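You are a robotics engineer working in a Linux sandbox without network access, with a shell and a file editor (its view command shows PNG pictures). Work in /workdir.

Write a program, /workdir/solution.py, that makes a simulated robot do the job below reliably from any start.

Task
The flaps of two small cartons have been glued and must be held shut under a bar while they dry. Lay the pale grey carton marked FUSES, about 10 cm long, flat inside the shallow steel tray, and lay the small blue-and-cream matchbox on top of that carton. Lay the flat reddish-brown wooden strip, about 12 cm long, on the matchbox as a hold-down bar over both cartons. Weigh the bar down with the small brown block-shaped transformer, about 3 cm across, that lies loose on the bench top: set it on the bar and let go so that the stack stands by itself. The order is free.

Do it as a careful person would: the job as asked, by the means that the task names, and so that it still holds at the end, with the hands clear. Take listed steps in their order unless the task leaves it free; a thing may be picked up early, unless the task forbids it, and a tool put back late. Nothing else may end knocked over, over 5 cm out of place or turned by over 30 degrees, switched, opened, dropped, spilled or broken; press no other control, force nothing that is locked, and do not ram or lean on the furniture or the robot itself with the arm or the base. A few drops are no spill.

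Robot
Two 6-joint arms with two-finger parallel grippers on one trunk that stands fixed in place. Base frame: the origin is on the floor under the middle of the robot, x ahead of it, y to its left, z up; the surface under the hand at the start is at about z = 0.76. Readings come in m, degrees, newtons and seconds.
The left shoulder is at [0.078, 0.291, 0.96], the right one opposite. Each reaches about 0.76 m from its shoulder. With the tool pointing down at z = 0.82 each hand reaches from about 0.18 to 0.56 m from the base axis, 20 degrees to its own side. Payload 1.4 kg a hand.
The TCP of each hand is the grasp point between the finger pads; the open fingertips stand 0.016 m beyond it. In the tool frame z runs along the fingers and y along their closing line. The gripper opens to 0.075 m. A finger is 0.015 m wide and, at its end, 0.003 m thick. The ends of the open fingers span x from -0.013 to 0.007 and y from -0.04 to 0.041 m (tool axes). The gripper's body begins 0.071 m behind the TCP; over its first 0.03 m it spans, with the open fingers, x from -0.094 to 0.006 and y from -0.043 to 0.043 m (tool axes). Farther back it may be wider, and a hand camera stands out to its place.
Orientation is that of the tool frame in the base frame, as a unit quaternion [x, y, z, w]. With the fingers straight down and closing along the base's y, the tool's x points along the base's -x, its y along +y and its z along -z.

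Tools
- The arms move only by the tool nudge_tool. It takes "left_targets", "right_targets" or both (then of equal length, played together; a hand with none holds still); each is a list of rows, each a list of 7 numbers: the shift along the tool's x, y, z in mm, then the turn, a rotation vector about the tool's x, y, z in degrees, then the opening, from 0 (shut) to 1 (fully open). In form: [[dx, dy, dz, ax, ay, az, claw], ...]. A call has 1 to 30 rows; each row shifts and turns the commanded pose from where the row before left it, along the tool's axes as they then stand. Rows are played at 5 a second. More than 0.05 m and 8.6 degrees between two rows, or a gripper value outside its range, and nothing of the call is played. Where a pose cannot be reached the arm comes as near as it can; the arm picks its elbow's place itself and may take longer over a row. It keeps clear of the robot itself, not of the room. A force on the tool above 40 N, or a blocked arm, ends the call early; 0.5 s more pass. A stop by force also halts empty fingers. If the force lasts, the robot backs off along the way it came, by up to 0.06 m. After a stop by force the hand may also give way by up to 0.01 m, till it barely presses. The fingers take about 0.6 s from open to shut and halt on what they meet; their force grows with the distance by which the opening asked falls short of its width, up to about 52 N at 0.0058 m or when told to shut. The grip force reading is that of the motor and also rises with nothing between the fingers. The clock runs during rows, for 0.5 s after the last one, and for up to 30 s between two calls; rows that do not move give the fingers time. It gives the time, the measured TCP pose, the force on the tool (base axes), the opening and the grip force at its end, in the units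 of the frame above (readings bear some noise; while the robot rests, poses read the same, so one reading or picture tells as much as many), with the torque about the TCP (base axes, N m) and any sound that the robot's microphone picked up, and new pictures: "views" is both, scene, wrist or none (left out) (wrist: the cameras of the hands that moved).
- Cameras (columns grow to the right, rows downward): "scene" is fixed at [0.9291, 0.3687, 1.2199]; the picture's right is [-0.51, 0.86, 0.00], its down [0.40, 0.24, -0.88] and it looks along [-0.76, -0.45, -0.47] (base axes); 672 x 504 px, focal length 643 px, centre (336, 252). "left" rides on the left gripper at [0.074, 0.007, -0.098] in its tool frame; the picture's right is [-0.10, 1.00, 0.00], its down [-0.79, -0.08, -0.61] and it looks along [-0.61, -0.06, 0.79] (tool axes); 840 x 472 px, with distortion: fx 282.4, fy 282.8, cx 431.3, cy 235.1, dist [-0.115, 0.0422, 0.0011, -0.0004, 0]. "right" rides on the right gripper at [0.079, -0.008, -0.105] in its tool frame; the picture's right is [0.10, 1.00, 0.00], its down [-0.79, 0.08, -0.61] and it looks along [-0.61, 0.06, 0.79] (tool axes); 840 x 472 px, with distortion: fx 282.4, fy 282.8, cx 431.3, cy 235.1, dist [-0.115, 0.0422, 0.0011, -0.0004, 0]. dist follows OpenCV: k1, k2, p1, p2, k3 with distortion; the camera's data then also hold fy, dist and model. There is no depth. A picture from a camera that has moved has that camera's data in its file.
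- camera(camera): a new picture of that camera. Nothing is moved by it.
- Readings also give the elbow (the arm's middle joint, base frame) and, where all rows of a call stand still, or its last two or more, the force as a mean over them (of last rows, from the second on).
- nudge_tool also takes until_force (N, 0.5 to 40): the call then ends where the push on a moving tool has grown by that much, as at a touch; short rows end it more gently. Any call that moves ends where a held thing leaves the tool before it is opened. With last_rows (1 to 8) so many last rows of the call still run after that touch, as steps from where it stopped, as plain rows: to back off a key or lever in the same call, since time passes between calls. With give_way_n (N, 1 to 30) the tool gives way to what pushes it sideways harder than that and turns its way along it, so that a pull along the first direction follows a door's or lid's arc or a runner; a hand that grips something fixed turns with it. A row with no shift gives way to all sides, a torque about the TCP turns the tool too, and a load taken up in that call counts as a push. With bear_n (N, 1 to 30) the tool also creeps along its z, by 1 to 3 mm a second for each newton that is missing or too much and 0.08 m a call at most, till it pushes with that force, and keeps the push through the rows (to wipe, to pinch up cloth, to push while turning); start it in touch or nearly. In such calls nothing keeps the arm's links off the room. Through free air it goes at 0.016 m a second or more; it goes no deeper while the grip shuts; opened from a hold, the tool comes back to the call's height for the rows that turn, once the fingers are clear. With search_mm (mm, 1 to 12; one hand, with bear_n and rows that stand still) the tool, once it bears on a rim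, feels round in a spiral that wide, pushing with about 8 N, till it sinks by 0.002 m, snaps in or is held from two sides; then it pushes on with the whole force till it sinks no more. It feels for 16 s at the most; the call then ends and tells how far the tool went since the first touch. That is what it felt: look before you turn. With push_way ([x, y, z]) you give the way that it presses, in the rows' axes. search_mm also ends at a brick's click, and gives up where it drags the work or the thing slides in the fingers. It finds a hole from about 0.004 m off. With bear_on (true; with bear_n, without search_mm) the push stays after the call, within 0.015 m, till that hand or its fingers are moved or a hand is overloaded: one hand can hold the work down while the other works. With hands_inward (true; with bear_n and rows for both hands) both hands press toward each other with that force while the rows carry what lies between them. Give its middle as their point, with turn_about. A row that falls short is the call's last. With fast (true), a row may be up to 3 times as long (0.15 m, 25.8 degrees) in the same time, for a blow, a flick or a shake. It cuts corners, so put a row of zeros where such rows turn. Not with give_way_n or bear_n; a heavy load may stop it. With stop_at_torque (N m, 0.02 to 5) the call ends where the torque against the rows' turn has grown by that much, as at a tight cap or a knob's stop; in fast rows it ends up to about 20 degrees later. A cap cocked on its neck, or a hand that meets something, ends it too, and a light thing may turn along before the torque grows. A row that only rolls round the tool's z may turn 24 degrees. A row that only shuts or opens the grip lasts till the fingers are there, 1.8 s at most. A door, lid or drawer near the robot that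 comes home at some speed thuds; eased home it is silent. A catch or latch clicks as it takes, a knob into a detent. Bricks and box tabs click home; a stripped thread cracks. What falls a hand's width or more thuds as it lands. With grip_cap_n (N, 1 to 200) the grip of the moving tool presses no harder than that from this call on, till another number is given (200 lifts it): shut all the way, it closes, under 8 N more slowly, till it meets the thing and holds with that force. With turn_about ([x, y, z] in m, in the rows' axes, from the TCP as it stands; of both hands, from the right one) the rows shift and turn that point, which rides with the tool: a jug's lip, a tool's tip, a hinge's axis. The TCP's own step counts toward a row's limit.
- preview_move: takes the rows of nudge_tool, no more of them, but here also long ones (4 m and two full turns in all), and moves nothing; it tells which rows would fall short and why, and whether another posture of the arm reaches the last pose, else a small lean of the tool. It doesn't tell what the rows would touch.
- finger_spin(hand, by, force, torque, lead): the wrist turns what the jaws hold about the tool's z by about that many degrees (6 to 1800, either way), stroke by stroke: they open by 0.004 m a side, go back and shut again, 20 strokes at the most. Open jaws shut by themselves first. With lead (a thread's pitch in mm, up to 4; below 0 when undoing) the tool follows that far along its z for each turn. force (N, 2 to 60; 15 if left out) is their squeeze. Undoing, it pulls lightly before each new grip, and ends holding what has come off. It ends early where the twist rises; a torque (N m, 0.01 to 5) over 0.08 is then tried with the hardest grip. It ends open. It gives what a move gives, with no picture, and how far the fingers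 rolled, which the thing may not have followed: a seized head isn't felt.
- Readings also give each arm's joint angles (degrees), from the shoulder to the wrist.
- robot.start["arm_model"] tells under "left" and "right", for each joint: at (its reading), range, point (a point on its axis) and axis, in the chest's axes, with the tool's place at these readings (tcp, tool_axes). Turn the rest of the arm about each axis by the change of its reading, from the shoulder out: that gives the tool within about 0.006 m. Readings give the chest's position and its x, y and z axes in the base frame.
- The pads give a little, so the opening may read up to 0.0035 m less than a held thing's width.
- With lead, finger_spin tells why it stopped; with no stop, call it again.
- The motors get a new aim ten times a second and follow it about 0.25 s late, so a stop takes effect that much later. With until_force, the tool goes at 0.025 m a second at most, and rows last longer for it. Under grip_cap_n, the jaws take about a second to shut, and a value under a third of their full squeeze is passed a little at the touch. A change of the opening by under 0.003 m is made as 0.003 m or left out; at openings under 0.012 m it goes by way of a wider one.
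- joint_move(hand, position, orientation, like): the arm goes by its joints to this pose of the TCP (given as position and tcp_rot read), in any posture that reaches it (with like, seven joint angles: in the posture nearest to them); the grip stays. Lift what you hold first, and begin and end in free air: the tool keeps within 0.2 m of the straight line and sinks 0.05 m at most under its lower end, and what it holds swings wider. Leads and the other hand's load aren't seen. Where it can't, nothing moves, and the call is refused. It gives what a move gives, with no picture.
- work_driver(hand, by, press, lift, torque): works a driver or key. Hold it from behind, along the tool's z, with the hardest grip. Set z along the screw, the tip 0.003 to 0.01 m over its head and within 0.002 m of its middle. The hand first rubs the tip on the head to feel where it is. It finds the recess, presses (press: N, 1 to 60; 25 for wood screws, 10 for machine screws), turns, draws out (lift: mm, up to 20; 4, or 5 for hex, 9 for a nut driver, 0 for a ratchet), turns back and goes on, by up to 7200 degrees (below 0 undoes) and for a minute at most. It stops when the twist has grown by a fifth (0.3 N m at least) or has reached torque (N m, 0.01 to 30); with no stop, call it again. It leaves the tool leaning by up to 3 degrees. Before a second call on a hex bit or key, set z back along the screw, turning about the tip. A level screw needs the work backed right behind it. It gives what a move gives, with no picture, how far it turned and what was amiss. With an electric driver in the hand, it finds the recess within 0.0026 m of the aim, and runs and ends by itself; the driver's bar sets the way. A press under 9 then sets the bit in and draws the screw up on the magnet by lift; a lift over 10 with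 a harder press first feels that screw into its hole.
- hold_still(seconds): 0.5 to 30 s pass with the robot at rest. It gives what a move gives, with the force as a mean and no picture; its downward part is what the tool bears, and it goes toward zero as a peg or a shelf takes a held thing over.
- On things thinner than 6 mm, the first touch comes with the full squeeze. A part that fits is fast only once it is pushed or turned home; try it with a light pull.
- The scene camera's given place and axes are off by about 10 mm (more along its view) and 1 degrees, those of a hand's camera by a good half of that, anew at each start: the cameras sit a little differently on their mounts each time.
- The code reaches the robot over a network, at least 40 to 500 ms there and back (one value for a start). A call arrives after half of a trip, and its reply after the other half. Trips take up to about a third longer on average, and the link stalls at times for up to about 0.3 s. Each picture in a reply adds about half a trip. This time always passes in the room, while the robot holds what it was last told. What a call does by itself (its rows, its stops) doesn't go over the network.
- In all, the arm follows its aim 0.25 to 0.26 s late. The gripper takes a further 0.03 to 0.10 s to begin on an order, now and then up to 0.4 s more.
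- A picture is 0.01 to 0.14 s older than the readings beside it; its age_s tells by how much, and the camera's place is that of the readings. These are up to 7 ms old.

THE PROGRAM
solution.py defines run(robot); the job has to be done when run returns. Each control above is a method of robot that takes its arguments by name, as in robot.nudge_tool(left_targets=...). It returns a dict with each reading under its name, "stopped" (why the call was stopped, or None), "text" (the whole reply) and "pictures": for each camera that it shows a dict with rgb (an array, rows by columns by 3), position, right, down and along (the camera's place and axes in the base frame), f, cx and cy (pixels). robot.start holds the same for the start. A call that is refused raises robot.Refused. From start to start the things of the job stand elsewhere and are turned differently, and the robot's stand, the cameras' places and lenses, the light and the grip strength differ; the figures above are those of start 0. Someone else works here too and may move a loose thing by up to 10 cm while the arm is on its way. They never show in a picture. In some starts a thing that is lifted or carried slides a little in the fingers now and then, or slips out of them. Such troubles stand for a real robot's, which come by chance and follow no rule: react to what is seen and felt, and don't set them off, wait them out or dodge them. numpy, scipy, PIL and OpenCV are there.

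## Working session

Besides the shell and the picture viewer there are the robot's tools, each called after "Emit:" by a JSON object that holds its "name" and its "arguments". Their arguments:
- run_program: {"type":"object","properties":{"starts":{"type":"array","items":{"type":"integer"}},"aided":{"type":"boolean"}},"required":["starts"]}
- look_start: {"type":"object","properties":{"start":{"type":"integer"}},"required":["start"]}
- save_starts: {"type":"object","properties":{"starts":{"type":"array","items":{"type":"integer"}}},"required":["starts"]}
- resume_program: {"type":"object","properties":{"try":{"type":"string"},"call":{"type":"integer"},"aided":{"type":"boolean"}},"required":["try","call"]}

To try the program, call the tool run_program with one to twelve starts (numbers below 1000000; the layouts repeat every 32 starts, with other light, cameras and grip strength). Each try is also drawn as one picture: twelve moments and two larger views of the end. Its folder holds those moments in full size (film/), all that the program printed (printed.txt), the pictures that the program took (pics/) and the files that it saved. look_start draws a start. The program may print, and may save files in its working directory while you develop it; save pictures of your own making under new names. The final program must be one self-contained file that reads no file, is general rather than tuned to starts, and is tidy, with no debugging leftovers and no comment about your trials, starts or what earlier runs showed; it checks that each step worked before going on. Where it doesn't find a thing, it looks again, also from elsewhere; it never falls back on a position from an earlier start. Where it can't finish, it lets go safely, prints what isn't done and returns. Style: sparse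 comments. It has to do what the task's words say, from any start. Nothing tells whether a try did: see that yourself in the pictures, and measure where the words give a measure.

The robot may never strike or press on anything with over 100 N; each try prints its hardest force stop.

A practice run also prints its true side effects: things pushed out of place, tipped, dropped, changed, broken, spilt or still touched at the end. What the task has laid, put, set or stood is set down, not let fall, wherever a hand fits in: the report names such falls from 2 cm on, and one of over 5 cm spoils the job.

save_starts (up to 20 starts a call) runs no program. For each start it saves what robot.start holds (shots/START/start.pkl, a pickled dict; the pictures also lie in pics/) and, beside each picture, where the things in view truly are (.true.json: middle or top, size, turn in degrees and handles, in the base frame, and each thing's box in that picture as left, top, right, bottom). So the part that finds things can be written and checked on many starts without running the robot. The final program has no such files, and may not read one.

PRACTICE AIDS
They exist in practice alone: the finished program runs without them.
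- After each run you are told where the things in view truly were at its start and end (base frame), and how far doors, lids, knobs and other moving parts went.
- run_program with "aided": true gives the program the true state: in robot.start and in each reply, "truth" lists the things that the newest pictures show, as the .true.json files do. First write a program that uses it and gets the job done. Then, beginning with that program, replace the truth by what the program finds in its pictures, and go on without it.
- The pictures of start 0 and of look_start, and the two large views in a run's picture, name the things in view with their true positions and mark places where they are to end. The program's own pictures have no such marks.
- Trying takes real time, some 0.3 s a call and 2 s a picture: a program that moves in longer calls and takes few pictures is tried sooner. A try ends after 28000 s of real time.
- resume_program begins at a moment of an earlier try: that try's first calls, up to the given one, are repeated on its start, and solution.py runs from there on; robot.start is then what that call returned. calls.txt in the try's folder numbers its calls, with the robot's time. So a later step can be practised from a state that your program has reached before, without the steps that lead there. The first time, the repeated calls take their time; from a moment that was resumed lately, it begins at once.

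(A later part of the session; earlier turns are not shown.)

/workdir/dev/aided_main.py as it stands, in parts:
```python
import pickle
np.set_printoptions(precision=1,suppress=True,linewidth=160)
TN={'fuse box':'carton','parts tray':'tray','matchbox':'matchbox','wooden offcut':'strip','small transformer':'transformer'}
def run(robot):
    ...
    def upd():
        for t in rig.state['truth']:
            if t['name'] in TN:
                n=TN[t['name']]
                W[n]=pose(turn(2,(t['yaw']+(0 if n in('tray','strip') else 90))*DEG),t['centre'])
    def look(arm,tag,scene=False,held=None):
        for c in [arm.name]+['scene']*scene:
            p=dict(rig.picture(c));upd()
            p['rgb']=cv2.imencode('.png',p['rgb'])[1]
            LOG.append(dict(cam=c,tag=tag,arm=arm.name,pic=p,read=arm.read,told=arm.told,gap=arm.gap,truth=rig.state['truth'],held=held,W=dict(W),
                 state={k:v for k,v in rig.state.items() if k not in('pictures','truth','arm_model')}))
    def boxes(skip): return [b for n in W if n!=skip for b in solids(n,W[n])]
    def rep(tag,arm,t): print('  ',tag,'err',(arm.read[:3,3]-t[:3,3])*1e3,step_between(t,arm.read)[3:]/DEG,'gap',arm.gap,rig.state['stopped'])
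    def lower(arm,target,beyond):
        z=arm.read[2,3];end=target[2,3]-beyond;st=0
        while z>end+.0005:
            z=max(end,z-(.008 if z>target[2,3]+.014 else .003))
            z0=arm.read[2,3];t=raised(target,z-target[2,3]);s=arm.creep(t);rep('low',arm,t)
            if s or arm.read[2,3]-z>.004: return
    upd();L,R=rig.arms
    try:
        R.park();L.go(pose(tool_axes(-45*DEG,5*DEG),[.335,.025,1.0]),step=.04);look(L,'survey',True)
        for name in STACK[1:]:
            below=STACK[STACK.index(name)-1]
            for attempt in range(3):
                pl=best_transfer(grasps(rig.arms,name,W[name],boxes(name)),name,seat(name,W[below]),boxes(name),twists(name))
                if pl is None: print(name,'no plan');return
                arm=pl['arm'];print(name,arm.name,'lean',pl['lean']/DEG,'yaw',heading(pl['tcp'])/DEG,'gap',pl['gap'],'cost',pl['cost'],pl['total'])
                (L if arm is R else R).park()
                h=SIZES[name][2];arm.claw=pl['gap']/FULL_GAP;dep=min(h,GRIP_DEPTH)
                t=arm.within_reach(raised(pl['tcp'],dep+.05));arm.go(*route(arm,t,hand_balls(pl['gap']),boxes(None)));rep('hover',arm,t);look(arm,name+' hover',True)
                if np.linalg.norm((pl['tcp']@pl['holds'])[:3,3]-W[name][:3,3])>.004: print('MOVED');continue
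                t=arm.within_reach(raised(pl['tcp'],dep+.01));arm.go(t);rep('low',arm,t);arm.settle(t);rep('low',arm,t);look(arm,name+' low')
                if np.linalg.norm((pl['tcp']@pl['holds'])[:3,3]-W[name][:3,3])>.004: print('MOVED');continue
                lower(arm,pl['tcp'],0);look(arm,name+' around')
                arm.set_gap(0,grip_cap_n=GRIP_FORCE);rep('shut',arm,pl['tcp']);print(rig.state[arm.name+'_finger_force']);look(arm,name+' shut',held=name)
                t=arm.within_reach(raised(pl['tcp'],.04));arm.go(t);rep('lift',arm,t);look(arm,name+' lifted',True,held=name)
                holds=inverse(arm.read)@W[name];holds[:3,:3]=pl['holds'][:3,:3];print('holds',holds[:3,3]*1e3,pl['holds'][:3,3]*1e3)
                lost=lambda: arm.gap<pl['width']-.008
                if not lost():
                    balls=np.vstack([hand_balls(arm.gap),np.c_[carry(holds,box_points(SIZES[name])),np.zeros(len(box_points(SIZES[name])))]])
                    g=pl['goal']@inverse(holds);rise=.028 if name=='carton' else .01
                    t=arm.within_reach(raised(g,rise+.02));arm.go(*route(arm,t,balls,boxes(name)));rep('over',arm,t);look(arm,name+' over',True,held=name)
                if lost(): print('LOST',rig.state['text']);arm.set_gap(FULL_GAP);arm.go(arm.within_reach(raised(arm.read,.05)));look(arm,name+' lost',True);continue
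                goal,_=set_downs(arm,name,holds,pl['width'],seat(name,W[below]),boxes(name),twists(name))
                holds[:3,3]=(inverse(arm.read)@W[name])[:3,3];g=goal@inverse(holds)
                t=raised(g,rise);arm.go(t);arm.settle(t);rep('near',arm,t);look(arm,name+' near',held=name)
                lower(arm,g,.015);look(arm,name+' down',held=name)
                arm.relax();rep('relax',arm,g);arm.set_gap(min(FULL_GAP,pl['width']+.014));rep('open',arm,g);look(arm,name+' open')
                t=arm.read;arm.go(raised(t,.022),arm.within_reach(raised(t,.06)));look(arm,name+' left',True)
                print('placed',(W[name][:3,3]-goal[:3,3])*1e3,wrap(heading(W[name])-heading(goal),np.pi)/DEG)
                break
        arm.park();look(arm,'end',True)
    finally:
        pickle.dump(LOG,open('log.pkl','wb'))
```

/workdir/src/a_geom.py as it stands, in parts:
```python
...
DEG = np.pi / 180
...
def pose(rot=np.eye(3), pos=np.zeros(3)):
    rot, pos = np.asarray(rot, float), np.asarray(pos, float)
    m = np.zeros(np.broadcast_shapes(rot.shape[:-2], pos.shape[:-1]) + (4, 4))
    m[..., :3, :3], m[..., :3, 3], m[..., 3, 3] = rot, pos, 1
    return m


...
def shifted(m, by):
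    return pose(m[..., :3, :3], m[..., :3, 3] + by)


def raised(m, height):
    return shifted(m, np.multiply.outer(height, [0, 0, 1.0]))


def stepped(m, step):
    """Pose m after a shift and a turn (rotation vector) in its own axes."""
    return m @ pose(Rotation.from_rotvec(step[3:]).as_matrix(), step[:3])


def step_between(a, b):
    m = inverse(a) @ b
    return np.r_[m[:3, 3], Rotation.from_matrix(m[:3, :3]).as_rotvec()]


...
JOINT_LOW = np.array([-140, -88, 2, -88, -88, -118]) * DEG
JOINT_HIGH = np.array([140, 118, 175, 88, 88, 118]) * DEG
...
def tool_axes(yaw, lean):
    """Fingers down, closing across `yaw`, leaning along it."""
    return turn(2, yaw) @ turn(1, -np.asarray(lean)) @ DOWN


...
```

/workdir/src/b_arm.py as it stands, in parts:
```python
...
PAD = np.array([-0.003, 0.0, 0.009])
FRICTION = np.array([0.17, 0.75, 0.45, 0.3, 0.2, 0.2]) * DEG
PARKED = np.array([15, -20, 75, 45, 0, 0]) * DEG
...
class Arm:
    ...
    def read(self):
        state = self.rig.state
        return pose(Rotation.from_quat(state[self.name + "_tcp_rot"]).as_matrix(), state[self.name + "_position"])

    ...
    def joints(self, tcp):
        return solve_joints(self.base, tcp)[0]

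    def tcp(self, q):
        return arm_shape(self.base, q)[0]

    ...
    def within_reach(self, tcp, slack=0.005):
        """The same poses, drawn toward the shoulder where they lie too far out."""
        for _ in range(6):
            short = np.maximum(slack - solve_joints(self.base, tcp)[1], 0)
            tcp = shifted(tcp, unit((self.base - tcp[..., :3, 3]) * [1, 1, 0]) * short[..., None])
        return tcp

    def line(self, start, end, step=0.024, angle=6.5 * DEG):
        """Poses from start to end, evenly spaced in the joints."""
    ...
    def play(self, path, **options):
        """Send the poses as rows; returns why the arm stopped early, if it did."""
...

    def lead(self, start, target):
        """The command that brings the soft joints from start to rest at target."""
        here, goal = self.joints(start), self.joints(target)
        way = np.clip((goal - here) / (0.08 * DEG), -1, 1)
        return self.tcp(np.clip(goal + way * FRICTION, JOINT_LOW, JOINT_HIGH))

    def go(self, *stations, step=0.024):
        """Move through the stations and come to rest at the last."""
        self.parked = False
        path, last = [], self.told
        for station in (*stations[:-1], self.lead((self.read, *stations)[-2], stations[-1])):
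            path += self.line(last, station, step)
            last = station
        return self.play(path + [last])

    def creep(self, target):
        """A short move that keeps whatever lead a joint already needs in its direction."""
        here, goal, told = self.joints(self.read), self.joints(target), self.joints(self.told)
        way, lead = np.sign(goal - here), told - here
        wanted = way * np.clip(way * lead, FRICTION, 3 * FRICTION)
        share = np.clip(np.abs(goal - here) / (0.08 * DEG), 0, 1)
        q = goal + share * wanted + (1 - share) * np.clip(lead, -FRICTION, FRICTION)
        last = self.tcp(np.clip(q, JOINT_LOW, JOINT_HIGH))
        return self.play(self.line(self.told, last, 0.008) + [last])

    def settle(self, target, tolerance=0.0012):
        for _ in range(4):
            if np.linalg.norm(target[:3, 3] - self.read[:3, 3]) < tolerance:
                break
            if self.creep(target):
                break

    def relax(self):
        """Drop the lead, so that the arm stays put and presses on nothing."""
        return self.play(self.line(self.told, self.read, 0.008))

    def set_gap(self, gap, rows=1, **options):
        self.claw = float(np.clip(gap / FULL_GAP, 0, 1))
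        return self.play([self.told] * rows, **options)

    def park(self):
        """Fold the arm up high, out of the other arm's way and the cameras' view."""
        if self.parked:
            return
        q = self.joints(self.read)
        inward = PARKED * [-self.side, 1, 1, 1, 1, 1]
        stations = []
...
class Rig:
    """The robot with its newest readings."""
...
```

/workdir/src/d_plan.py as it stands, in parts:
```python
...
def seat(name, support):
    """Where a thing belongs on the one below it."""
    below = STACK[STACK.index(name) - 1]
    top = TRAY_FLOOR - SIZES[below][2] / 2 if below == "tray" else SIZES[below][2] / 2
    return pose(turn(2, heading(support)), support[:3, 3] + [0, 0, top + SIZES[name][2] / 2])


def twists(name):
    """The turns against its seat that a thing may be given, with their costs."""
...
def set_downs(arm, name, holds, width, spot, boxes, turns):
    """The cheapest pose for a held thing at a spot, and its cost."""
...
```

View /workdir/out/a.png

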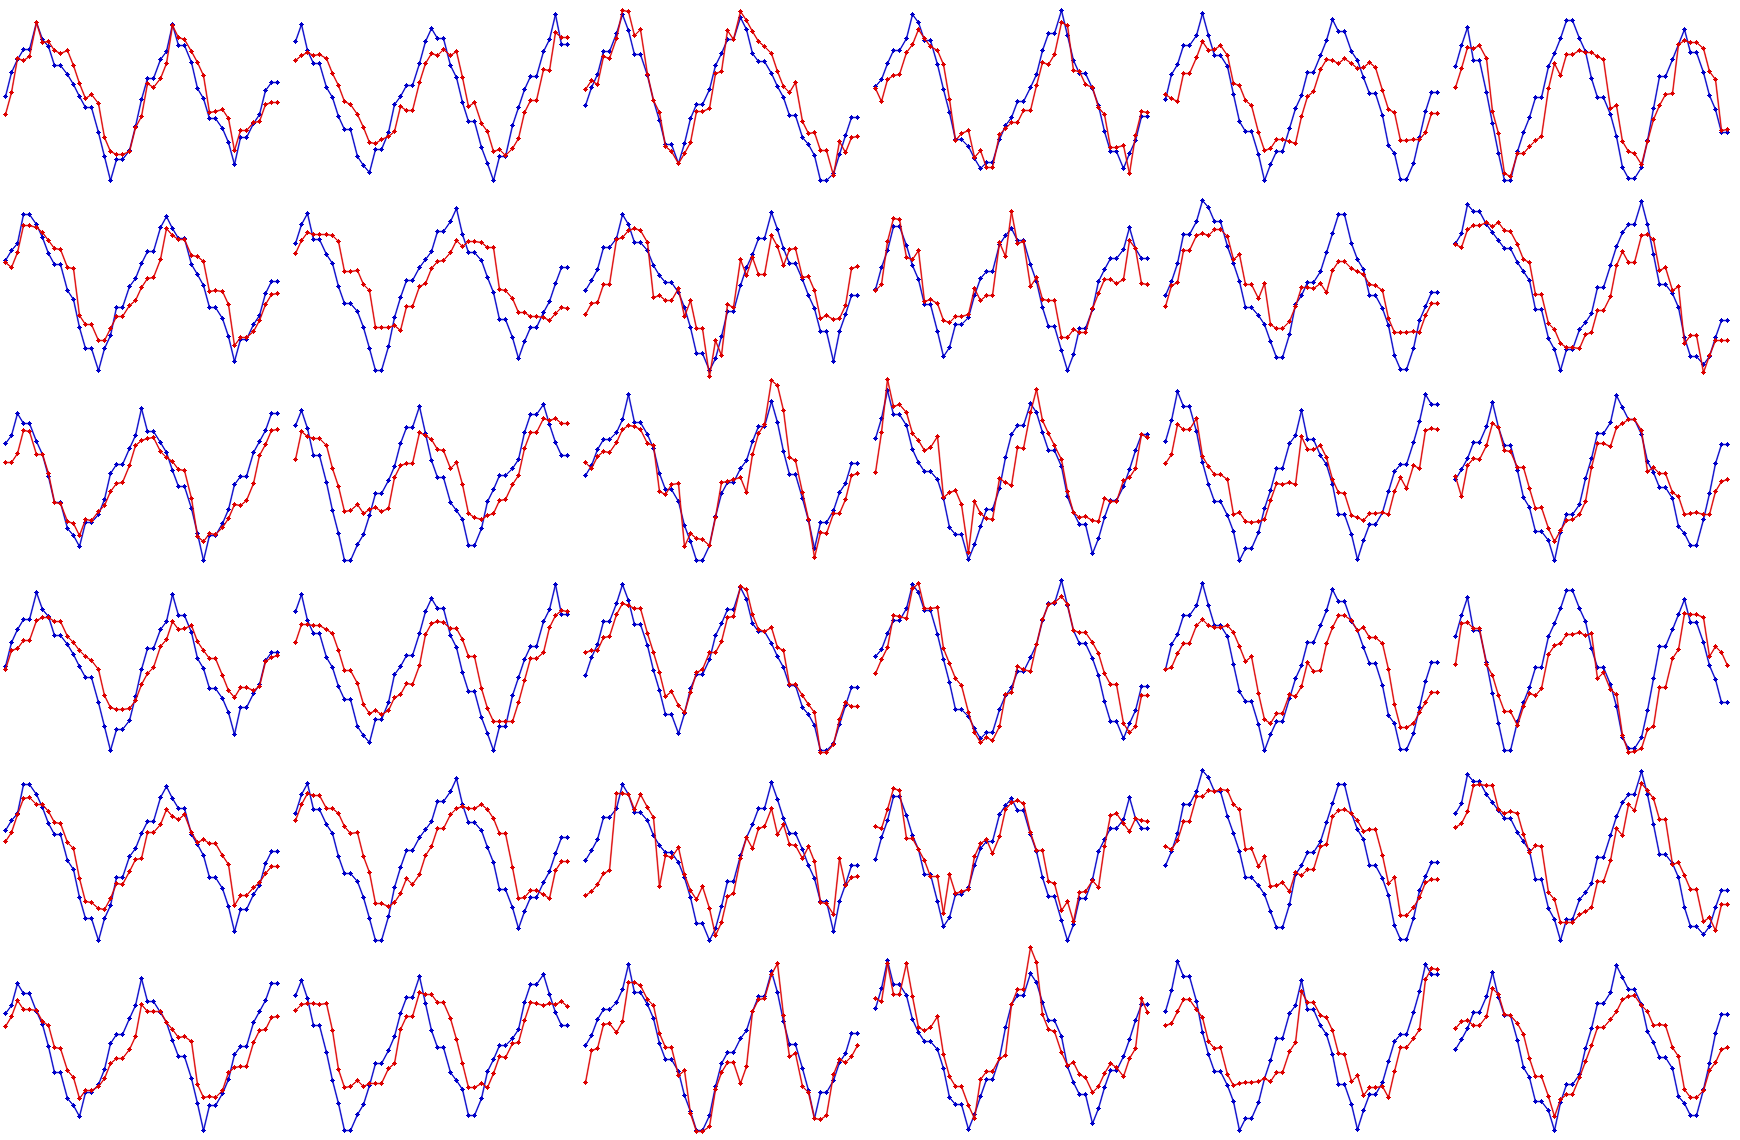

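```bash
cd /workdir; python3 - <<'E'
s=open('src/b_arm.py').read()
a=s.index('    def lead(self');b=s.index('    def relax(self')
s=s[:a]+'''    def go(self, *stations, step=0.024):
        """Move through the stations and come to rest near the last."""
        self.parked = False
        path, last = [], self.told
        for station in stations:
            path += self.line(last, station, step)
            last = station
        return self.play(path + [last])

    def arrive(self, target, stations=(), again=False):
        """Come to the target with every joint turning the way it will turn on a further descent.

        The joints' friction then leaves the same lag each time, and a second arrival takes it out.
        """
        self.parked = False
        goal = self.joints(target)
        way = np.where(goal - self.joints(raised(target, 0.004)) < -1e-6, -1.0, 1.0)
        lead = self.joints(self.told) - self.joints(self.read) if again else way * FRICTION
        lead = np.clip(lead, -2 * FRICTION, 2 * FRICTION)
        above = self.joints(self.within_reach(raised(target, 0.006)))
        end, via = (self.tcp(np.clip(q, JOINT_LOW, JOINT_HIGH))
                    for q in (goal + lead, above - way * FRICTION * [1.5, 1, 1, 1, 1.5, 1.5]))
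        path, last = [], self.told
        for station in (*stations, via):
            path += self.line(last, station)
            last = station
        return self.play(path + [via] + self.line(via, end, 0.003) + [end])

    def descend(self, target, beyond=0.0):
        """Sink straight to the target, and up to `beyond` past it; True if something stopped the hand."""
        floor = target[2, 3] - beyond
        least_lag = self.read[2, 3] - self.told[2, 3]
        for _ in range(40):
            height = self.read[2, 3]
            if height < floor + 0.0007:
                return False
            drop = min(max(0.003, min(0.008, height - target[2, 3] - 0.004)), max(height - floor, 0.0015))
            aside = np.clip(0.5 * (target - self.read)[:2, 3], -drop / 3, drop / 3)
            end = shifted(self.told, [*aside, -drop])
            if self.play(self.line(self.told, end, 0.002) + [end]):
                return True
            lag = self.read[2, 3] - self.told[2, 3]
            least_lag = min(lag, least_lag + 0.0005)
            if lag - least_lag > 0.004 and height - self.read[2, 3] < 0.4 * drop:
                return True
        return True

'''+s[b:]
s=s.replace('np.array([0.17, 0.75, 0.45, 0.3, 0.2, 0.2])','np.array([0.2, 0.8, 0.45, 0.35, 0.3, 0.3])')
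open('src/b_arm.py','w').write(s)
E
cat > dev/fric_main.py <<'E'
np.set_printoptions(precision=1,suppress=True,linewidth=160)
def run(robot):
    rig=Rig(robot);L,R=rig.arms;rng=np.random.default_rng(1);f=open('o.txt','w')
    R.park()
    for arm,T in [(L,pose(tool_axes(-40*DEG,0),[.33,.02,.87])),(L,pose(tool_axes(-45*DEG,40*DEG),[.65,.09,.87])),(R,pose(tool_axes(60*DEG,20*DEG),[.48,-.02,.87])),(R,pose(tool_axes(130*DEG,-30*DEG),[.56,-.09,.87]))]:
        if arm is R: L.park()
        arm.go(raised(T,.02))
        for k in range(3):
            t=stepped(T,rng.normal(0,[.002]*3+[.01]*3));o=''
            arm.arrive(t);o+=f'{(arm.read-t)[:3,3]*1e3}'
            t=stepped(t,rng.normal(0,[.002]*3+[.01]*3))
            arm.arrive(t,again=True);o+=f' again {(arm.read-t)[:3,3]*1e3} {step_between(t,arm.read)[3:]/DEG}'
            t=shifted(t,[rng.normal(0,.001),rng.normal(0,.001),-.02]);c=arm.descend(t);o+=f' down {(arm.read-t)[:3,3]*1e3} {c} {step_between(t,arm.read)[3:]/DEG}'
            p=arm.read;arm.relax();o+=f' relax {(arm.read-p)[:3,3]*1e3}'
            arm.go(raised(arm.told,.03));print(o,file=f)
E
cat src/a_geom.py <(echo; echo) src/b_arm.py <(echo;echo) src/d_plan.py <(echo;echo) dev/fric_main.py > solution.py
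```

```text
(no output)
```

Emit:
{"name": "run_program", "arguments": {"starts": [19], "aided": true}}

```text
start 19: the program ran to its end; ended at 170 s after 97 calls; force stops 0; side effects: none; picture: runs/005_start19/film.png
truly, at the start (base frame, m): fuse box middle [0.467, -0.193, 0.775], turned -94.0 degrees; parts tray middle [0.583, -0.028, 0.77], turned 60.0 degrees; matchbox middle [0.419, -0.083, 0.767], turned 166.0 degrees; wooden offcut middle [0.535, 0.118, 0.766], turned 10.0 degrees; small transformer middle [0.665, 0.099, 0.769], turned 45.0 degrees; opened television middle [0.529, -0.611, 0.926], turned 78.0 degrees; anode lead middle [0.564, -0.522, 0.897]; yoke harness middle [0.553, -0.577, 0.867]; inner mains lead middle [0.443, -0.677, 0.775]; TV main board middle [0.608, -0.528, 0.807], turned 78.0 degrees; neck board harness middle [0.63, -0.62, 0.874]; red speaker wire middle [0.544, -0.738, 0.781]
truly, at the end (base frame, m): fuse box middle [0.467, -0.193, 0.775], turned -94.0 degrees; parts tray middle [0.583, -0.028, 0.77], turned 60.0 degrees; matchbox middle [0.419, -0.083, 0.767], turned 166.0 degrees; wooden offcut middle [0.535, 0.118, 0.766], turned 10.0 degrees; small transformer middle [0.665, 0.099, 0.769], turned 45.0 degrees; AA battery middle [0.613, -0.164, 0.767], turned 138.0 degrees; AA battery middle [0.592, -0.186, 0.767], turned 130.0 degrees; sprung battery contact middle [0.72, -0.143, 0.785], slid to -0.0 (shut 0.0, open 0.004); battery checker middle [0.714, -0.177, 0.775], turned -143.0 degrees; black test button middle [0.707, -0.209, 0.78], slid to -0.0 (shut 0.0, open 0.001); dusting brush middle [0.641, -0.335, 0.766], turned 115.0 degrees; solder reel middle [0.785, -0.331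, 0.773], turned 5.0 degrees; tester switch middle [0.882, -0.197, 0.795], turned to -10.0 degrees (shut -10.0, open 10.0); brass wool tip cleaner middle [0.852, -0.265, 0.773], turned 45.0 degrees; AV line tester middle [0.898, -0.163, 0.777], turned 49.0 degrees; iron rest middle [0.958, -0.06, 0.782], turned 133.0 degrees
truly, parts that move: sprung battery contact slides from 0 (shut) to 4 (open) mm: -0 at the start, -0 to -0 on the way, -0 at the end; black test button slides from 0 (shut) to 1 (open) mm: -0 at the start, -0 to -0 on the way, -0 at the end; tester switch turns from -10 (shut) to 10 (open) degrees: -10 at the start, -10 to -10 on the way, -10 at the end
```

```bash
cd /workdir; cat runs/005_start19/o.txt
```

```text
[ 0.3  1.2 -2.5] again [-0.6 -0.2  0.3] [ 0.2  0.1 -0.1] down [ 0.2  0.3 -0. ] False [ 0.2 -0.   0. ] relax [-0.3 -0.4 -0.3]
[ 0.3  0.9 -1.3] again [-0.7  1.  -1.6] [0.  0.1 0.2] down [ 0.9 -0.9 -0.2] False [-0.   0.   0.4] relax [-0.5 -0.4  0.3]
[-0.5  2.4 -4.6] again [ 0.4 -0.5  0.1] [-0.1 -0.   0.1] down [ 0.1  0.5 -0.4] False [ 0.1 -0.2  0.1] relax [ 0.5  0.5 -0.1]
[-0.8  2.9 -2.4] again [ 2.3 -0.5 11.1] [-0.3 -1.1  0.3] down [ 1.3 -0.4 12.7] True [-0.  -0.6  0.1] relax [0.  0.1 0.2]
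[-0.1  0.8 -3.5] again [0.6 2.  2.1] [-0.1 -0.1  0. ] down [0.1 0.6 0. ] False [-0.2 -0.1  0.1] relax [-0.6  0.6 -1.2]
[ 0.2  2.1 -1. ] again [1.2 0.9 2.7] [-0.1 -0.4  0. ] down [-0.1  0.4 -2.2] False [0.1 0.1 0. ] relax [1.  0.4 4.3]
[-0.2 -0.8 -0.1] again [ 0.4  0.7 -0.5] [0.  0.  0.1] down [-0.4  0.3 -0.4] False [-0.1  0.1  0.1] relax [ 0.3 -0.6  0.3]
[-0.  -0.5 -2.6] again [-0.4  0.4  0.4] [0.  0.2 0.1] down [0.6 0.5 0.6] False [-0.   0.3  0.2] relax [ 0.6 -1.5  0.4]
[-0.4  0.3 -1.8] again [ 0.8  0.2 -0.4] [ 0.3  0.  -0.1] down [-0.6 -0.2 -1. ] False [0.3 0.2 0. ] relax [-0.1 -0.4  0.9]
[ 0.  -0.8 -3.9] again [ 1.  -0.2  3.2] [0.3 0.  0.1] down [-0.6  0.2 -1.2] False [ 0.7 -0.1  0.4] relax [ 0.8 -0.5  0.6]
[-0.6 -0.  -4.5] again [ 0.2 -1.1 -2.6] [-0.3 -0.2 -0. ] down [-0.9 -0.3 -0.1] False [-0.6 -0.2 -0.2] relax [ 0.6 -0.4  2.2]
[ 0.6  0.2 -0.7] again [-0.1  0.1  2.4] [-0.  -0.3  0. ] down [-0.6  0.9 20.1] True [ 0.4 -0.2  0.4] relax [ 1.1 -0.7  1.5]
```

```bash
cd /workdir; python3 - <<'E'
s=open('src/b_arm.py').read()
a=s.index('        floor = target[2, 3] - beyond');b=s.index('    def relax(self')
s=s[:a]+'''        floor = target[2, 3] - beyond
        q = self.joints(target)
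        way = np.sign(q - self.joints(raised(target, 0.004)))
        usual = abs(target[2, 3] - self.tcp(q + way * FRICTION)[2, 3])
        least_lag = self.read[2, 3] - self.told[2, 3]
        for _ in range(40):
            height = self.read[2, 3]
            if height < floor + 0.0007:
                return False
            drop = min(max(0.003, min(0.008, height - target[2, 3] - 0.004)), max(height - floor, 0.0015))
            aside = np.clip(0.5 * (target - self.read)[:2, 3], -drop / 3, drop / 3)
            end = shifted(self.told, [*aside, -drop])
            if self.play(self.line(self.told, end, 0.002) + [end]):
                return True
            lag = self.read[2, 3] - self.told[2, 3]
            least_lag = min(lag, least_lag + 0.0005)
            expected = self.read[2, 3] < target[2, 3] + 0.003
            if height - self.read[2, 3] < 0.4 * drop and lag > (least_lag + 0.004 if expected else 1.4 * usual + 0.007):
                return True
        return True

'''+s[b:]
open('src/b_arm.py','w').write(s)
s=open('dev/aided_main.py').read()
s=s.replace("import pickle\n","import pickle,functools\nprint=functools.partial(print,file=open('o.txt','w',buffering=1))\n")
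a=s.index('    def lower(');b=s.index('    upd();L,R')
s=s[:a]+"    def lower(arm,t,beyond): rep('desc %s'%arm.descend(t,beyond),arm,t)\n"+s[b:]
s=s.replace("R.park();L.go(","R.park();look(R,'parked');L.go(")
s=s.replace("arm.go(t);rep('low',arm,t);arm.settle(t);rep('low',arm,t)","arm.arrive(t);rep('low',arm,t)")
s=s.replace("                goal,_=set_downs(arm,name,holds,pl['width'],seat(name,W[below]),boxes(name),twists(name))\n","                goal=pose(pl['goal'][:3,:3],seat(name,W[below])[:3,3])\n")
s=s.replace("t=raised(g,rise);arm.go(t);arm.settle(t);","t=arm.within_reach(raised(g,rise),.002);arm.arrive(t);")
s=s.replace("arm.park();look(arm,'end',True)","arm.claw=1;arm.park();look(arm,'parked',True)")
open('dev/aided_main.py','w').write(s)
E
cat src/a_geom.py <(echo; echo) src/b_arm.py <(echo;echo) src/d_plan.py <(echo;echo) dev/aided_main.py > solution.py
```

```text
(no output)
```

Emit:
{"name": "run_program", "arguments": {"starts": [2,4,6,9,11,14,16,18], "aided": true}}

```text
start 2: the program ran to its end; ended at 175 s after 144 calls; force stops 0; side effects: none; picture: runs/006_start2/film.png
truly, at the start (base frame, m): fuse box middle [0.287, -0.076, 0.775], turned 49.0 degrees; parts tray middle [0.425, 0.064, 0.77], turned 26.0 degrees; matchbox middle [0.361, -0.036, 0.767], turned -147.0 degrees; wooden offcut middle [0.534, 0.187, 0.766], turned -42.0 degrees; small transformer middle [0.594, 0.099, 0.769], turned 45.0 degrees; AA battery middle [0.521, -0.186, 0.767], turned 130.0 degrees; AA battery middle [0.542, -0.164, 0.767], turned 138.0 degrees; sprung battery contact middle [0.649, -0.143, 0.785], slid to -0.0 (shut 0.0, open 0.004); black test button middle [0.636, -0.209, 0.78], slid to -0.0 (shut 0.0, open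 0.001); battery checker middle [0.643, -0.177, 0.775], turned -143.0 degrees; dusting brush middle [0.57, -0.335, 0.766], turned 115.0 degrees
truly, at the end (base frame, m): fuse box middle [0.425, 0.066, 0.779], turned 118.0 degrees; parts tray middle [0.424, 0.065, 0.77], turned 26.0 degrees; matchbox middle [0.426, 0.067, 0.801], turned -59.0 degrees; wooden offcut middle [0.426, 0.066, 0.814], turned 32.0 degrees; small transformer middle [0.424, 0.066, 0.829], turned 122.0 degrees
truly, parts that move: sprung battery contact slides from 0 (shut) to 4 (open) mm: -0 at the start, -0 to -0 on the way, -0 at the end; black test button slides from 0 (shut) to 1 (open) mm: -0 at the start, -0 to -0 on the way, -0 at the end; tester switch turns from -10 (shut) to 10 (open) degrees: -10 at the start, -10 to -10 on the way, -10 at the end

start 4: the program ran to its end; ended at 155 s after 93 calls; force stops 0; side effects: matchbox on the floor; picture: runs/006_start4/film.png
truly, at the start (base frame, m): fuse box middle [0.283, -0.149, 0.775], turned 157.0 degrees; parts tray middle [0.522, -0.017, 0.77], turned 16.0 degrees; matchbox middle [0.249, -0.042, 0.767], turned 55.0 degrees; wooden offcut middle [0.399, 0.056, 0.766], turned -109.0 degrees; small transformer middle [0.594, 0.099, 0.769], turned 45.0 degrees; AA battery middle [0.521, -0.186, 0.767], turned 130.0 degrees; AA battery middle [0.542, -0.164, 0.767], turned 138.0 degrees; dusting brush middle [0.57, -0.335, 0.766], turned 115.0 degrees; battery checker middle [0.643, -0.177, 0.775], turned -143.0 degrees
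truly, at the end (base frame, m): fuse box middle [0.522, -0.017, 0.779], turned 107.0 degrees; parts tray middle [0.522, -0.017, 0.77], turned 16.0 degrees; matchbox middle [0.567, 0.116, 0.007], turned 118.0 degrees; wooden offcut middle [0.399, 0.056, 0.766], turned -109.0 degrees; small transformer middle [0.594, 0.099, 0.769], turned 45.0 degrees; AA battery middle [0.521, -0.186, 0.767], turned 130.0 degrees; AA battery middle [0.542, -0.164, 0.767], turned 138.0 degrees; battery checker middle [0.643, -0.177, 0.775], turned -143.0 degrees
truly, parts that move: black test button slides from 0 (shut) to 1 (open) mm: -0 at the start, -0 to -0 on the way, -0 at the end; sprung battery contact slides from 0 (shut) to 4 (open) mm: -0 at the start, -0 to -0 on the way, -0 at the end; tester switch turns from -10 (shut) to 10 (open) degrees: -10 at the start, -10 to -10 on the way, -10 at the end

start 6: the program ran to its end; ended at 149 s after 132 calls; force stops 0; side effects: none; picture: runs/006_start6/film.png
truly, at the start (base frame, m): fuse box middle [0.281, -0.069, 0.775], turned 57.0 degrees; parts tray middle [0.489, 0.054, 0.77], turned -48.0 degrees; matchbox middle [0.39, -0.004, 0.767], turned 84.0 degrees; wooden offcut middle [0.486, 0.168, 0.766], turned -42.0 degrees; small transformer middle [0.594, 0.099, 0.769], turned 45.0 degrees; AA battery middle [0.521, -0.186, 0.767], turned 130.0 degrees; AA battery middle [0.542, -0.164, 0.767], turned 138.0 degrees; sprung battery contact middle [0.649, -0.143, 0.785], slid to -0.0 (shut 0.0, open 0.004); black test button middle [0.636, -0.209, 0.78], slid to -0.0 (shut 0.0, open 0.001); battery checker middle [0.643, -0.177, 0.775], turned -143.0 degrees; dusting brush middle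 [0.57, -0.335, 0.766], turned 115.0 degrees
truly, at the end (base frame, m): fuse box middle [0.492, 0.055, 0.779], turned 42.0 degrees; parts tray middle [0.49, 0.055, 0.77], turned -48.0 degrees; matchbox middle [0.493, 0.057, 0.801], turned 42.0 degrees; wooden offcut middle [0.492, 0.057, 0.814], turned -47.0 degrees; small transformer middle [0.493, 0.057, 0.829], turned 43.0 degrees
truly, parts that move: sprung battery contact slides from 0 (shut) to 4 (open) mm: -0 at the start, -0 to -0 on the way, -0 at the end; black test button slides from 0 (shut) to 1 (open) mm: -0 at the start, -0 to -0 on the way, -0 at the end

start 9: the program ran to its end; ended at 199 s after 134 calls; force stops 0; side effects: relay was dropped, not set down; picture: runs/006_start9/film.png
truly, at the start (base frame, m): fuse box middle [0.339, -0.152, 0.775], turned 104.0 degrees; parts tray middle [0.523, -0.074, 0.77], turned -79.0 degrees; matchbox middle [0.24, -0.11, 0.767], turned -147.0 degrees; wooden offcut middle [0.397, 0.001, 0.766], turned -142.0 degrees; small transformer middle [0.559, 0.064, 0.769], turned 45.0 degrees; AA battery middle [0.486, -0.221, 0.767], turned 130.0 degrees; AA battery middle [0.507, -0.2, 0.767], turned 138.0 degrees; dusting brush middle [0.535, -0.371, 0.766], turned 115.0 degrees; black test button middle [0.601, -0.244, 0.78], slid to -0.0 (shut 0.0, open 0.001); sprung battery contact middle [0.614, -0.178, 0.785], slid to -0.0 (shut 0.0, open 0.004); battery checker middle [0.608, -0.212, 0.775], turned -143.0 degrees; anode lead middle [0.458, -0.557, 0.897]; opened television middle [0.423, -0.647, 0.926], turned 78.0 degrees; yoke harness middle [0.446, -0.612, 0.867]; solder reel middle [0.679, -0.367, 0.773],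 turned 5.0 degrees
truly, at the end (base frame, m): fuse box middle [0.525, -0.073, 0.779], turned 11.0 degrees; parts tray middle [0.523, -0.074, 0.77], turned -78.0 degrees; matchbox middle [0.521, -0.072, 0.801], turned -167.0 degrees; wooden offcut middle [0.52, -0.071, 0.814], turned 106.0 degrees; small transformer middle [0.564, 0.045, 0.769], turned 17.0 degrees; AA battery middle [0.507, -0.2, 0.767], turned 138.0 degrees; sprung battery contact middle [0.614, -0.178, 0.785], slid to -0.0 (shut 0.0, open 0.004); AA battery middle [0.486, -0.221, 0.767], turned 130.0 degrees; battery checker middle [0.608, -0.212, 0.775], turned -143.0 degrees; black test button middle [0.601, -0.244, 0.78], slid to -0.0 (shut 0.0, open 0.001); dusting brush middle [0.535, -0.371, 0.766], turned 115.0 degrees; tester switch middle [0.776, -0.232, 0.795], turned to -10.0 degrees (shut -10.0, open 10.0); AV line tester middle [0.792, -0.198, 0.777], turned 49.0 degrees; brass wool tip cleaner middle [0.746, -0.301, 0.773], turned 45.0 degrees; solder reel middle [0.679, -0.367, 0.773], turned 5.0 degrees; iron rest middle [0.852, -0.096, 0.782], turned 133.0 degrees
truly, parts that move: black test button slides from 0 (shut) to 1 (open) mm: -0 at the start, -0 to -0 on the way, -0 at the end; sprung battery contact slides from 0 (shut) to 4 (open) mm: -0 at the start, -0 to -0 on the way, -0 at the end; tester switch turns from -10 (shut) to 10 (open) degrees: -10 at the start, -10 to -10 on the way, -10 at the end

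start 11: the program ran to its end; ended at 220 s after 159 calls; force stops 0; side effects: none; picture: runs/006_start11/film.png
truly, at the start (base frame, m): fuse box middle [0.371, -0.248, 0.775], turned 122.0 degrees; parts tray middle [0.544, 0.006, 0.77], turned -120.0 degrees; matchbox middle [0.395, -0.042, 0.767], turned 86.0 degrees; wooden offcut middle [0.494, 0.181, 0.766], turned -91.0 degrees; small transformer middle [0.594, 0.099, 0.769], turned 45.0 degrees; AA battery middle [0.521, -0.186, 0.767], turned 130.0 degrees; AA battery middle [0.542, -0.164, 0.767], turned 138.0 degrees; dusting brush middle [0.57, -0.335, 0.766], turned 115.0 degrees; black test button middle [0.636, -0.209, 0.78], slid to -0.0 (shut 0.0, open 0.001); sprung battery contact middle [0.649, -0.143, 0.785], slid to -0.0 (shut 0.0, open 0.004); battery checker middle [0.643, -0.177, 0.775], turned -143.0 degrees; anode lead middle [0.493, -0.522, 0.897]
truly, at the end (base frame, m): fuse box middle [0.541, 0.006, 0.779], turned 147.0 degrees; parts tray middle [0.538, 0.002, 0.77], turned -120.0 degrees; matchbox middle [0.401, -0.114, 0.767], turned 88.0 degrees; wooden offcut middle [0.4, -0.113, 0.78], turned -2.0 degrees; small transformer middle [0.399, -0.112, 0.795], turned 89.0 degrees
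truly, parts that move: black test button slides from 0 (shut) to 1 (open) mm: -0 at the start, -0 to -0 on the way, -0 at the end; sprung battery contact slides from 0 (shut) to 4 (open) mm: -0 at the start, -0 to -0 on the way, -0 at the end; tester switch turns from -10 (shut) to 10 (open) degrees: -10 at the start, -10 to -10 on the way, -10 at the end

start 14: the program ran to its end; ended at 176 s after 139 calls; force stops 0; side effects: none; picture: runs/006_start14/film.png
truly, at the start (base frame, m): fuse box middle [0.365, -0.18, 0.775], turned -15.0 degrees; parts tray middle [0.533, 0.003, 0.77], turned -90.0 degrees; matchbox middle [0.229, -0.033, 0.767], turned 17.0 degrees; wooden offcut middle [0.356, 0.043, 0.766], turned 40.0 degrees; small transformer middle [0.559, 0.134, 0.769], turned 45.0 degrees; AA battery middle [0.486, -0.15, 0.767], turned 130.0 degrees; AA battery middle [0.507, -0.129, 0.767], turned 138.0 degrees; dusting brush middle [0.535, -0.3, 0.766], turned 115.0 degrees; black test button middle [0.601, -0.173, 0.78], slid to -0.0 (shut 0.0, open 0.001); sprung battery contact middle [0.614, -0.107, 0.785], slid to -0.0 (shut 0.0, open 0.004); battery checker middle [0.608, -0.141, 0.775], turned -143.0 degrees; anode lead middle [0.458, -0.486, 0.897]
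truly, at the end (base frame, m): fuse box middle [0.53, 0.01, 0.779], turned 3.0 degrees; parts tray middle [0.528, 0.008, 0.77], turned -90.0 degrees; matchbox middle [0.532, 0.012, 0.801], turned -179.0 degrees; wooden offcut middle [0.535, 0.013, 0.814], turned -88.0 degrees; small transformer middle [0.535, 0.014, 0.829], turned 6.0 degrees
truly, parts that move: black test button slides from 0 (shut) to 1 (open) mm: -0 at the start, -0 to -0 on the way, -0 at the end; sprung battery contact slides from 0 (shut) to 4 (open) mm: -0 at the start, -0 to -0 on the way, -0 at the end; tester switch turns from -10 (shut) to 10 (open) degrees: -10 at the start, -10 to -10 on the way, -10 at the end

start 16: the program ran to its end; ended at 168 s after 140 calls; force stops 0; side effects: none; picture: runs/006_start16/film.png
truly, at the start (base frame, m): fuse box middle [0.324, -0.208, 0.775], turned -11.0 degrees; parts tray middle [0.529, -0.088, 0.77], turned -18.0 degrees; matchbox middle [0.298, 0.02, 0.767], turned 142.0 degrees; wooden offcut middle [0.397, 0.068, 0.766], turned 58.0 degrees; small transformer middle [0.559, 0.064, 0.769], turned 45.0 degrees; AA battery middle [0.486, -0.221, 0.767], turned 130.0 degrees; AA battery middle [0.507, -0.2, 0.767], turned 138.0 degrees; dusting brush middle [0.535, -0.371, 0.766], turned 115.0 degrees; black test button middle [0.601, -0.244, 0.78], slid to -0.0 (shut 0.0, open 0.001); sprung battery contact middle [0.614, -0.178, 0.785], slid to -0.0 (shut 0.0, open 0.004); battery checker middle [0.608, -0.212, 0.775], turned -143.0 degrees; anode lead middle [0.458, -0.557, 0.897]; solder reel middle [0.679, -0.367, 0.773], turned 5.0 degrees; opened television middle [0.423, -0.647, 0.926], turned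 78.0 degrees; yoke harness middle [0.446, -0.612, 0.867]; brass wool tip cleaner middle [0.746, -0.301, 0.773], turned 45.0 degrees
truly, at the end (base frame, m): fuse box middle [0.532, -0.09, 0.779], turned 71.0 degrees; parts tray middle [0.529, -0.088, 0.77], turned -18.0 degrees; matchbox middle [0.529, -0.09, 0.801], turned 71.0 degrees; wooden offcut middle [0.527, -0.093, 0.814], turned -20.0 degrees; small transformer middle [0.53, -0.094, 0.829], turned 68.0 degrees
truly, parts that move: black test button slides from 0 (shut) to 1 (open) mm: -0 at the start, -0 to -0 on the way, -0 at the end; sprung battery contact slides from 0 (shut) to 4 (open) mm: -0 at the start, -0 to -0 on the way, -0 at the end; tester switch turns from -10 (shut) to 10 (open) degrees: -10 at the start, -10 to -10 on the way, -10 at the end

start 18: the program ran to its end; ended at 230 s after 143 calls; force stops 0; side effects: none; picture: runs/006_start18/film.png
truly, at the start (base frame, m): fuse box middle [0.293, -0.268, 0.775], turned 166.0 degrees; parts tray middle [0.498, -0.137, 0.77], turned 50.0 degrees; matchbox middle [0.344, -0.071, 0.767], turned 19.0 degrees; wooden offcut middle [0.518, 0.021, 0.766], turned -128.0 degrees; small transformer middle [0.629, 0.064, 0.769], turned 45.0 degrees; AA battery middle [0.556, -0.221, 0.767], turned 130.0 degrees; AA battery middle [0.577, -0.2, 0.767], turned 138.0 degrees; dusting brush middle [0.606, -0.371, 0.766], turned 115.0 degrees; sprung battery contact middle [0.684, -0.178, 0.785], slid to -0.0 (shut 0.0, open 0.004); battery checker middle [0.679, -0.212, 0.775], turned -143.0 degrees; anode lead middle [0.528, -0.557, 0.897]; opened television middle [0.493, -0.647, 0.926], turned 78.0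 degrees
truly, at the end (base frame, m): fuse box middle [0.499, -0.136, 0.779], turned 139.0 degrees; parts tray middle [0.499, -0.137, 0.77], turned 50.0 degrees; matchbox middle [0.501, -0.138, 0.801], turned -42.0 degrees; wooden offcut middle [0.491, -0.152, 0.814], turned -131.0 degrees; small transformer middle [0.493, -0.154, 0.829], turned 49.0 degrees
truly, parts that move: sprung battery contact slides from 0 (shut) to 4 (open) mm: -0 at the start, -0 to -0 on the way, -0 at the end; black test button slides from 0 (shut) to 1 (open) mm: -0 at the start, -0 to -0 on the way, -0 at the end; tester switch turns from -10 (shut) to 10 (open) degrees: -10 at the start, -10 to -10 on the way, -10 at the end
```

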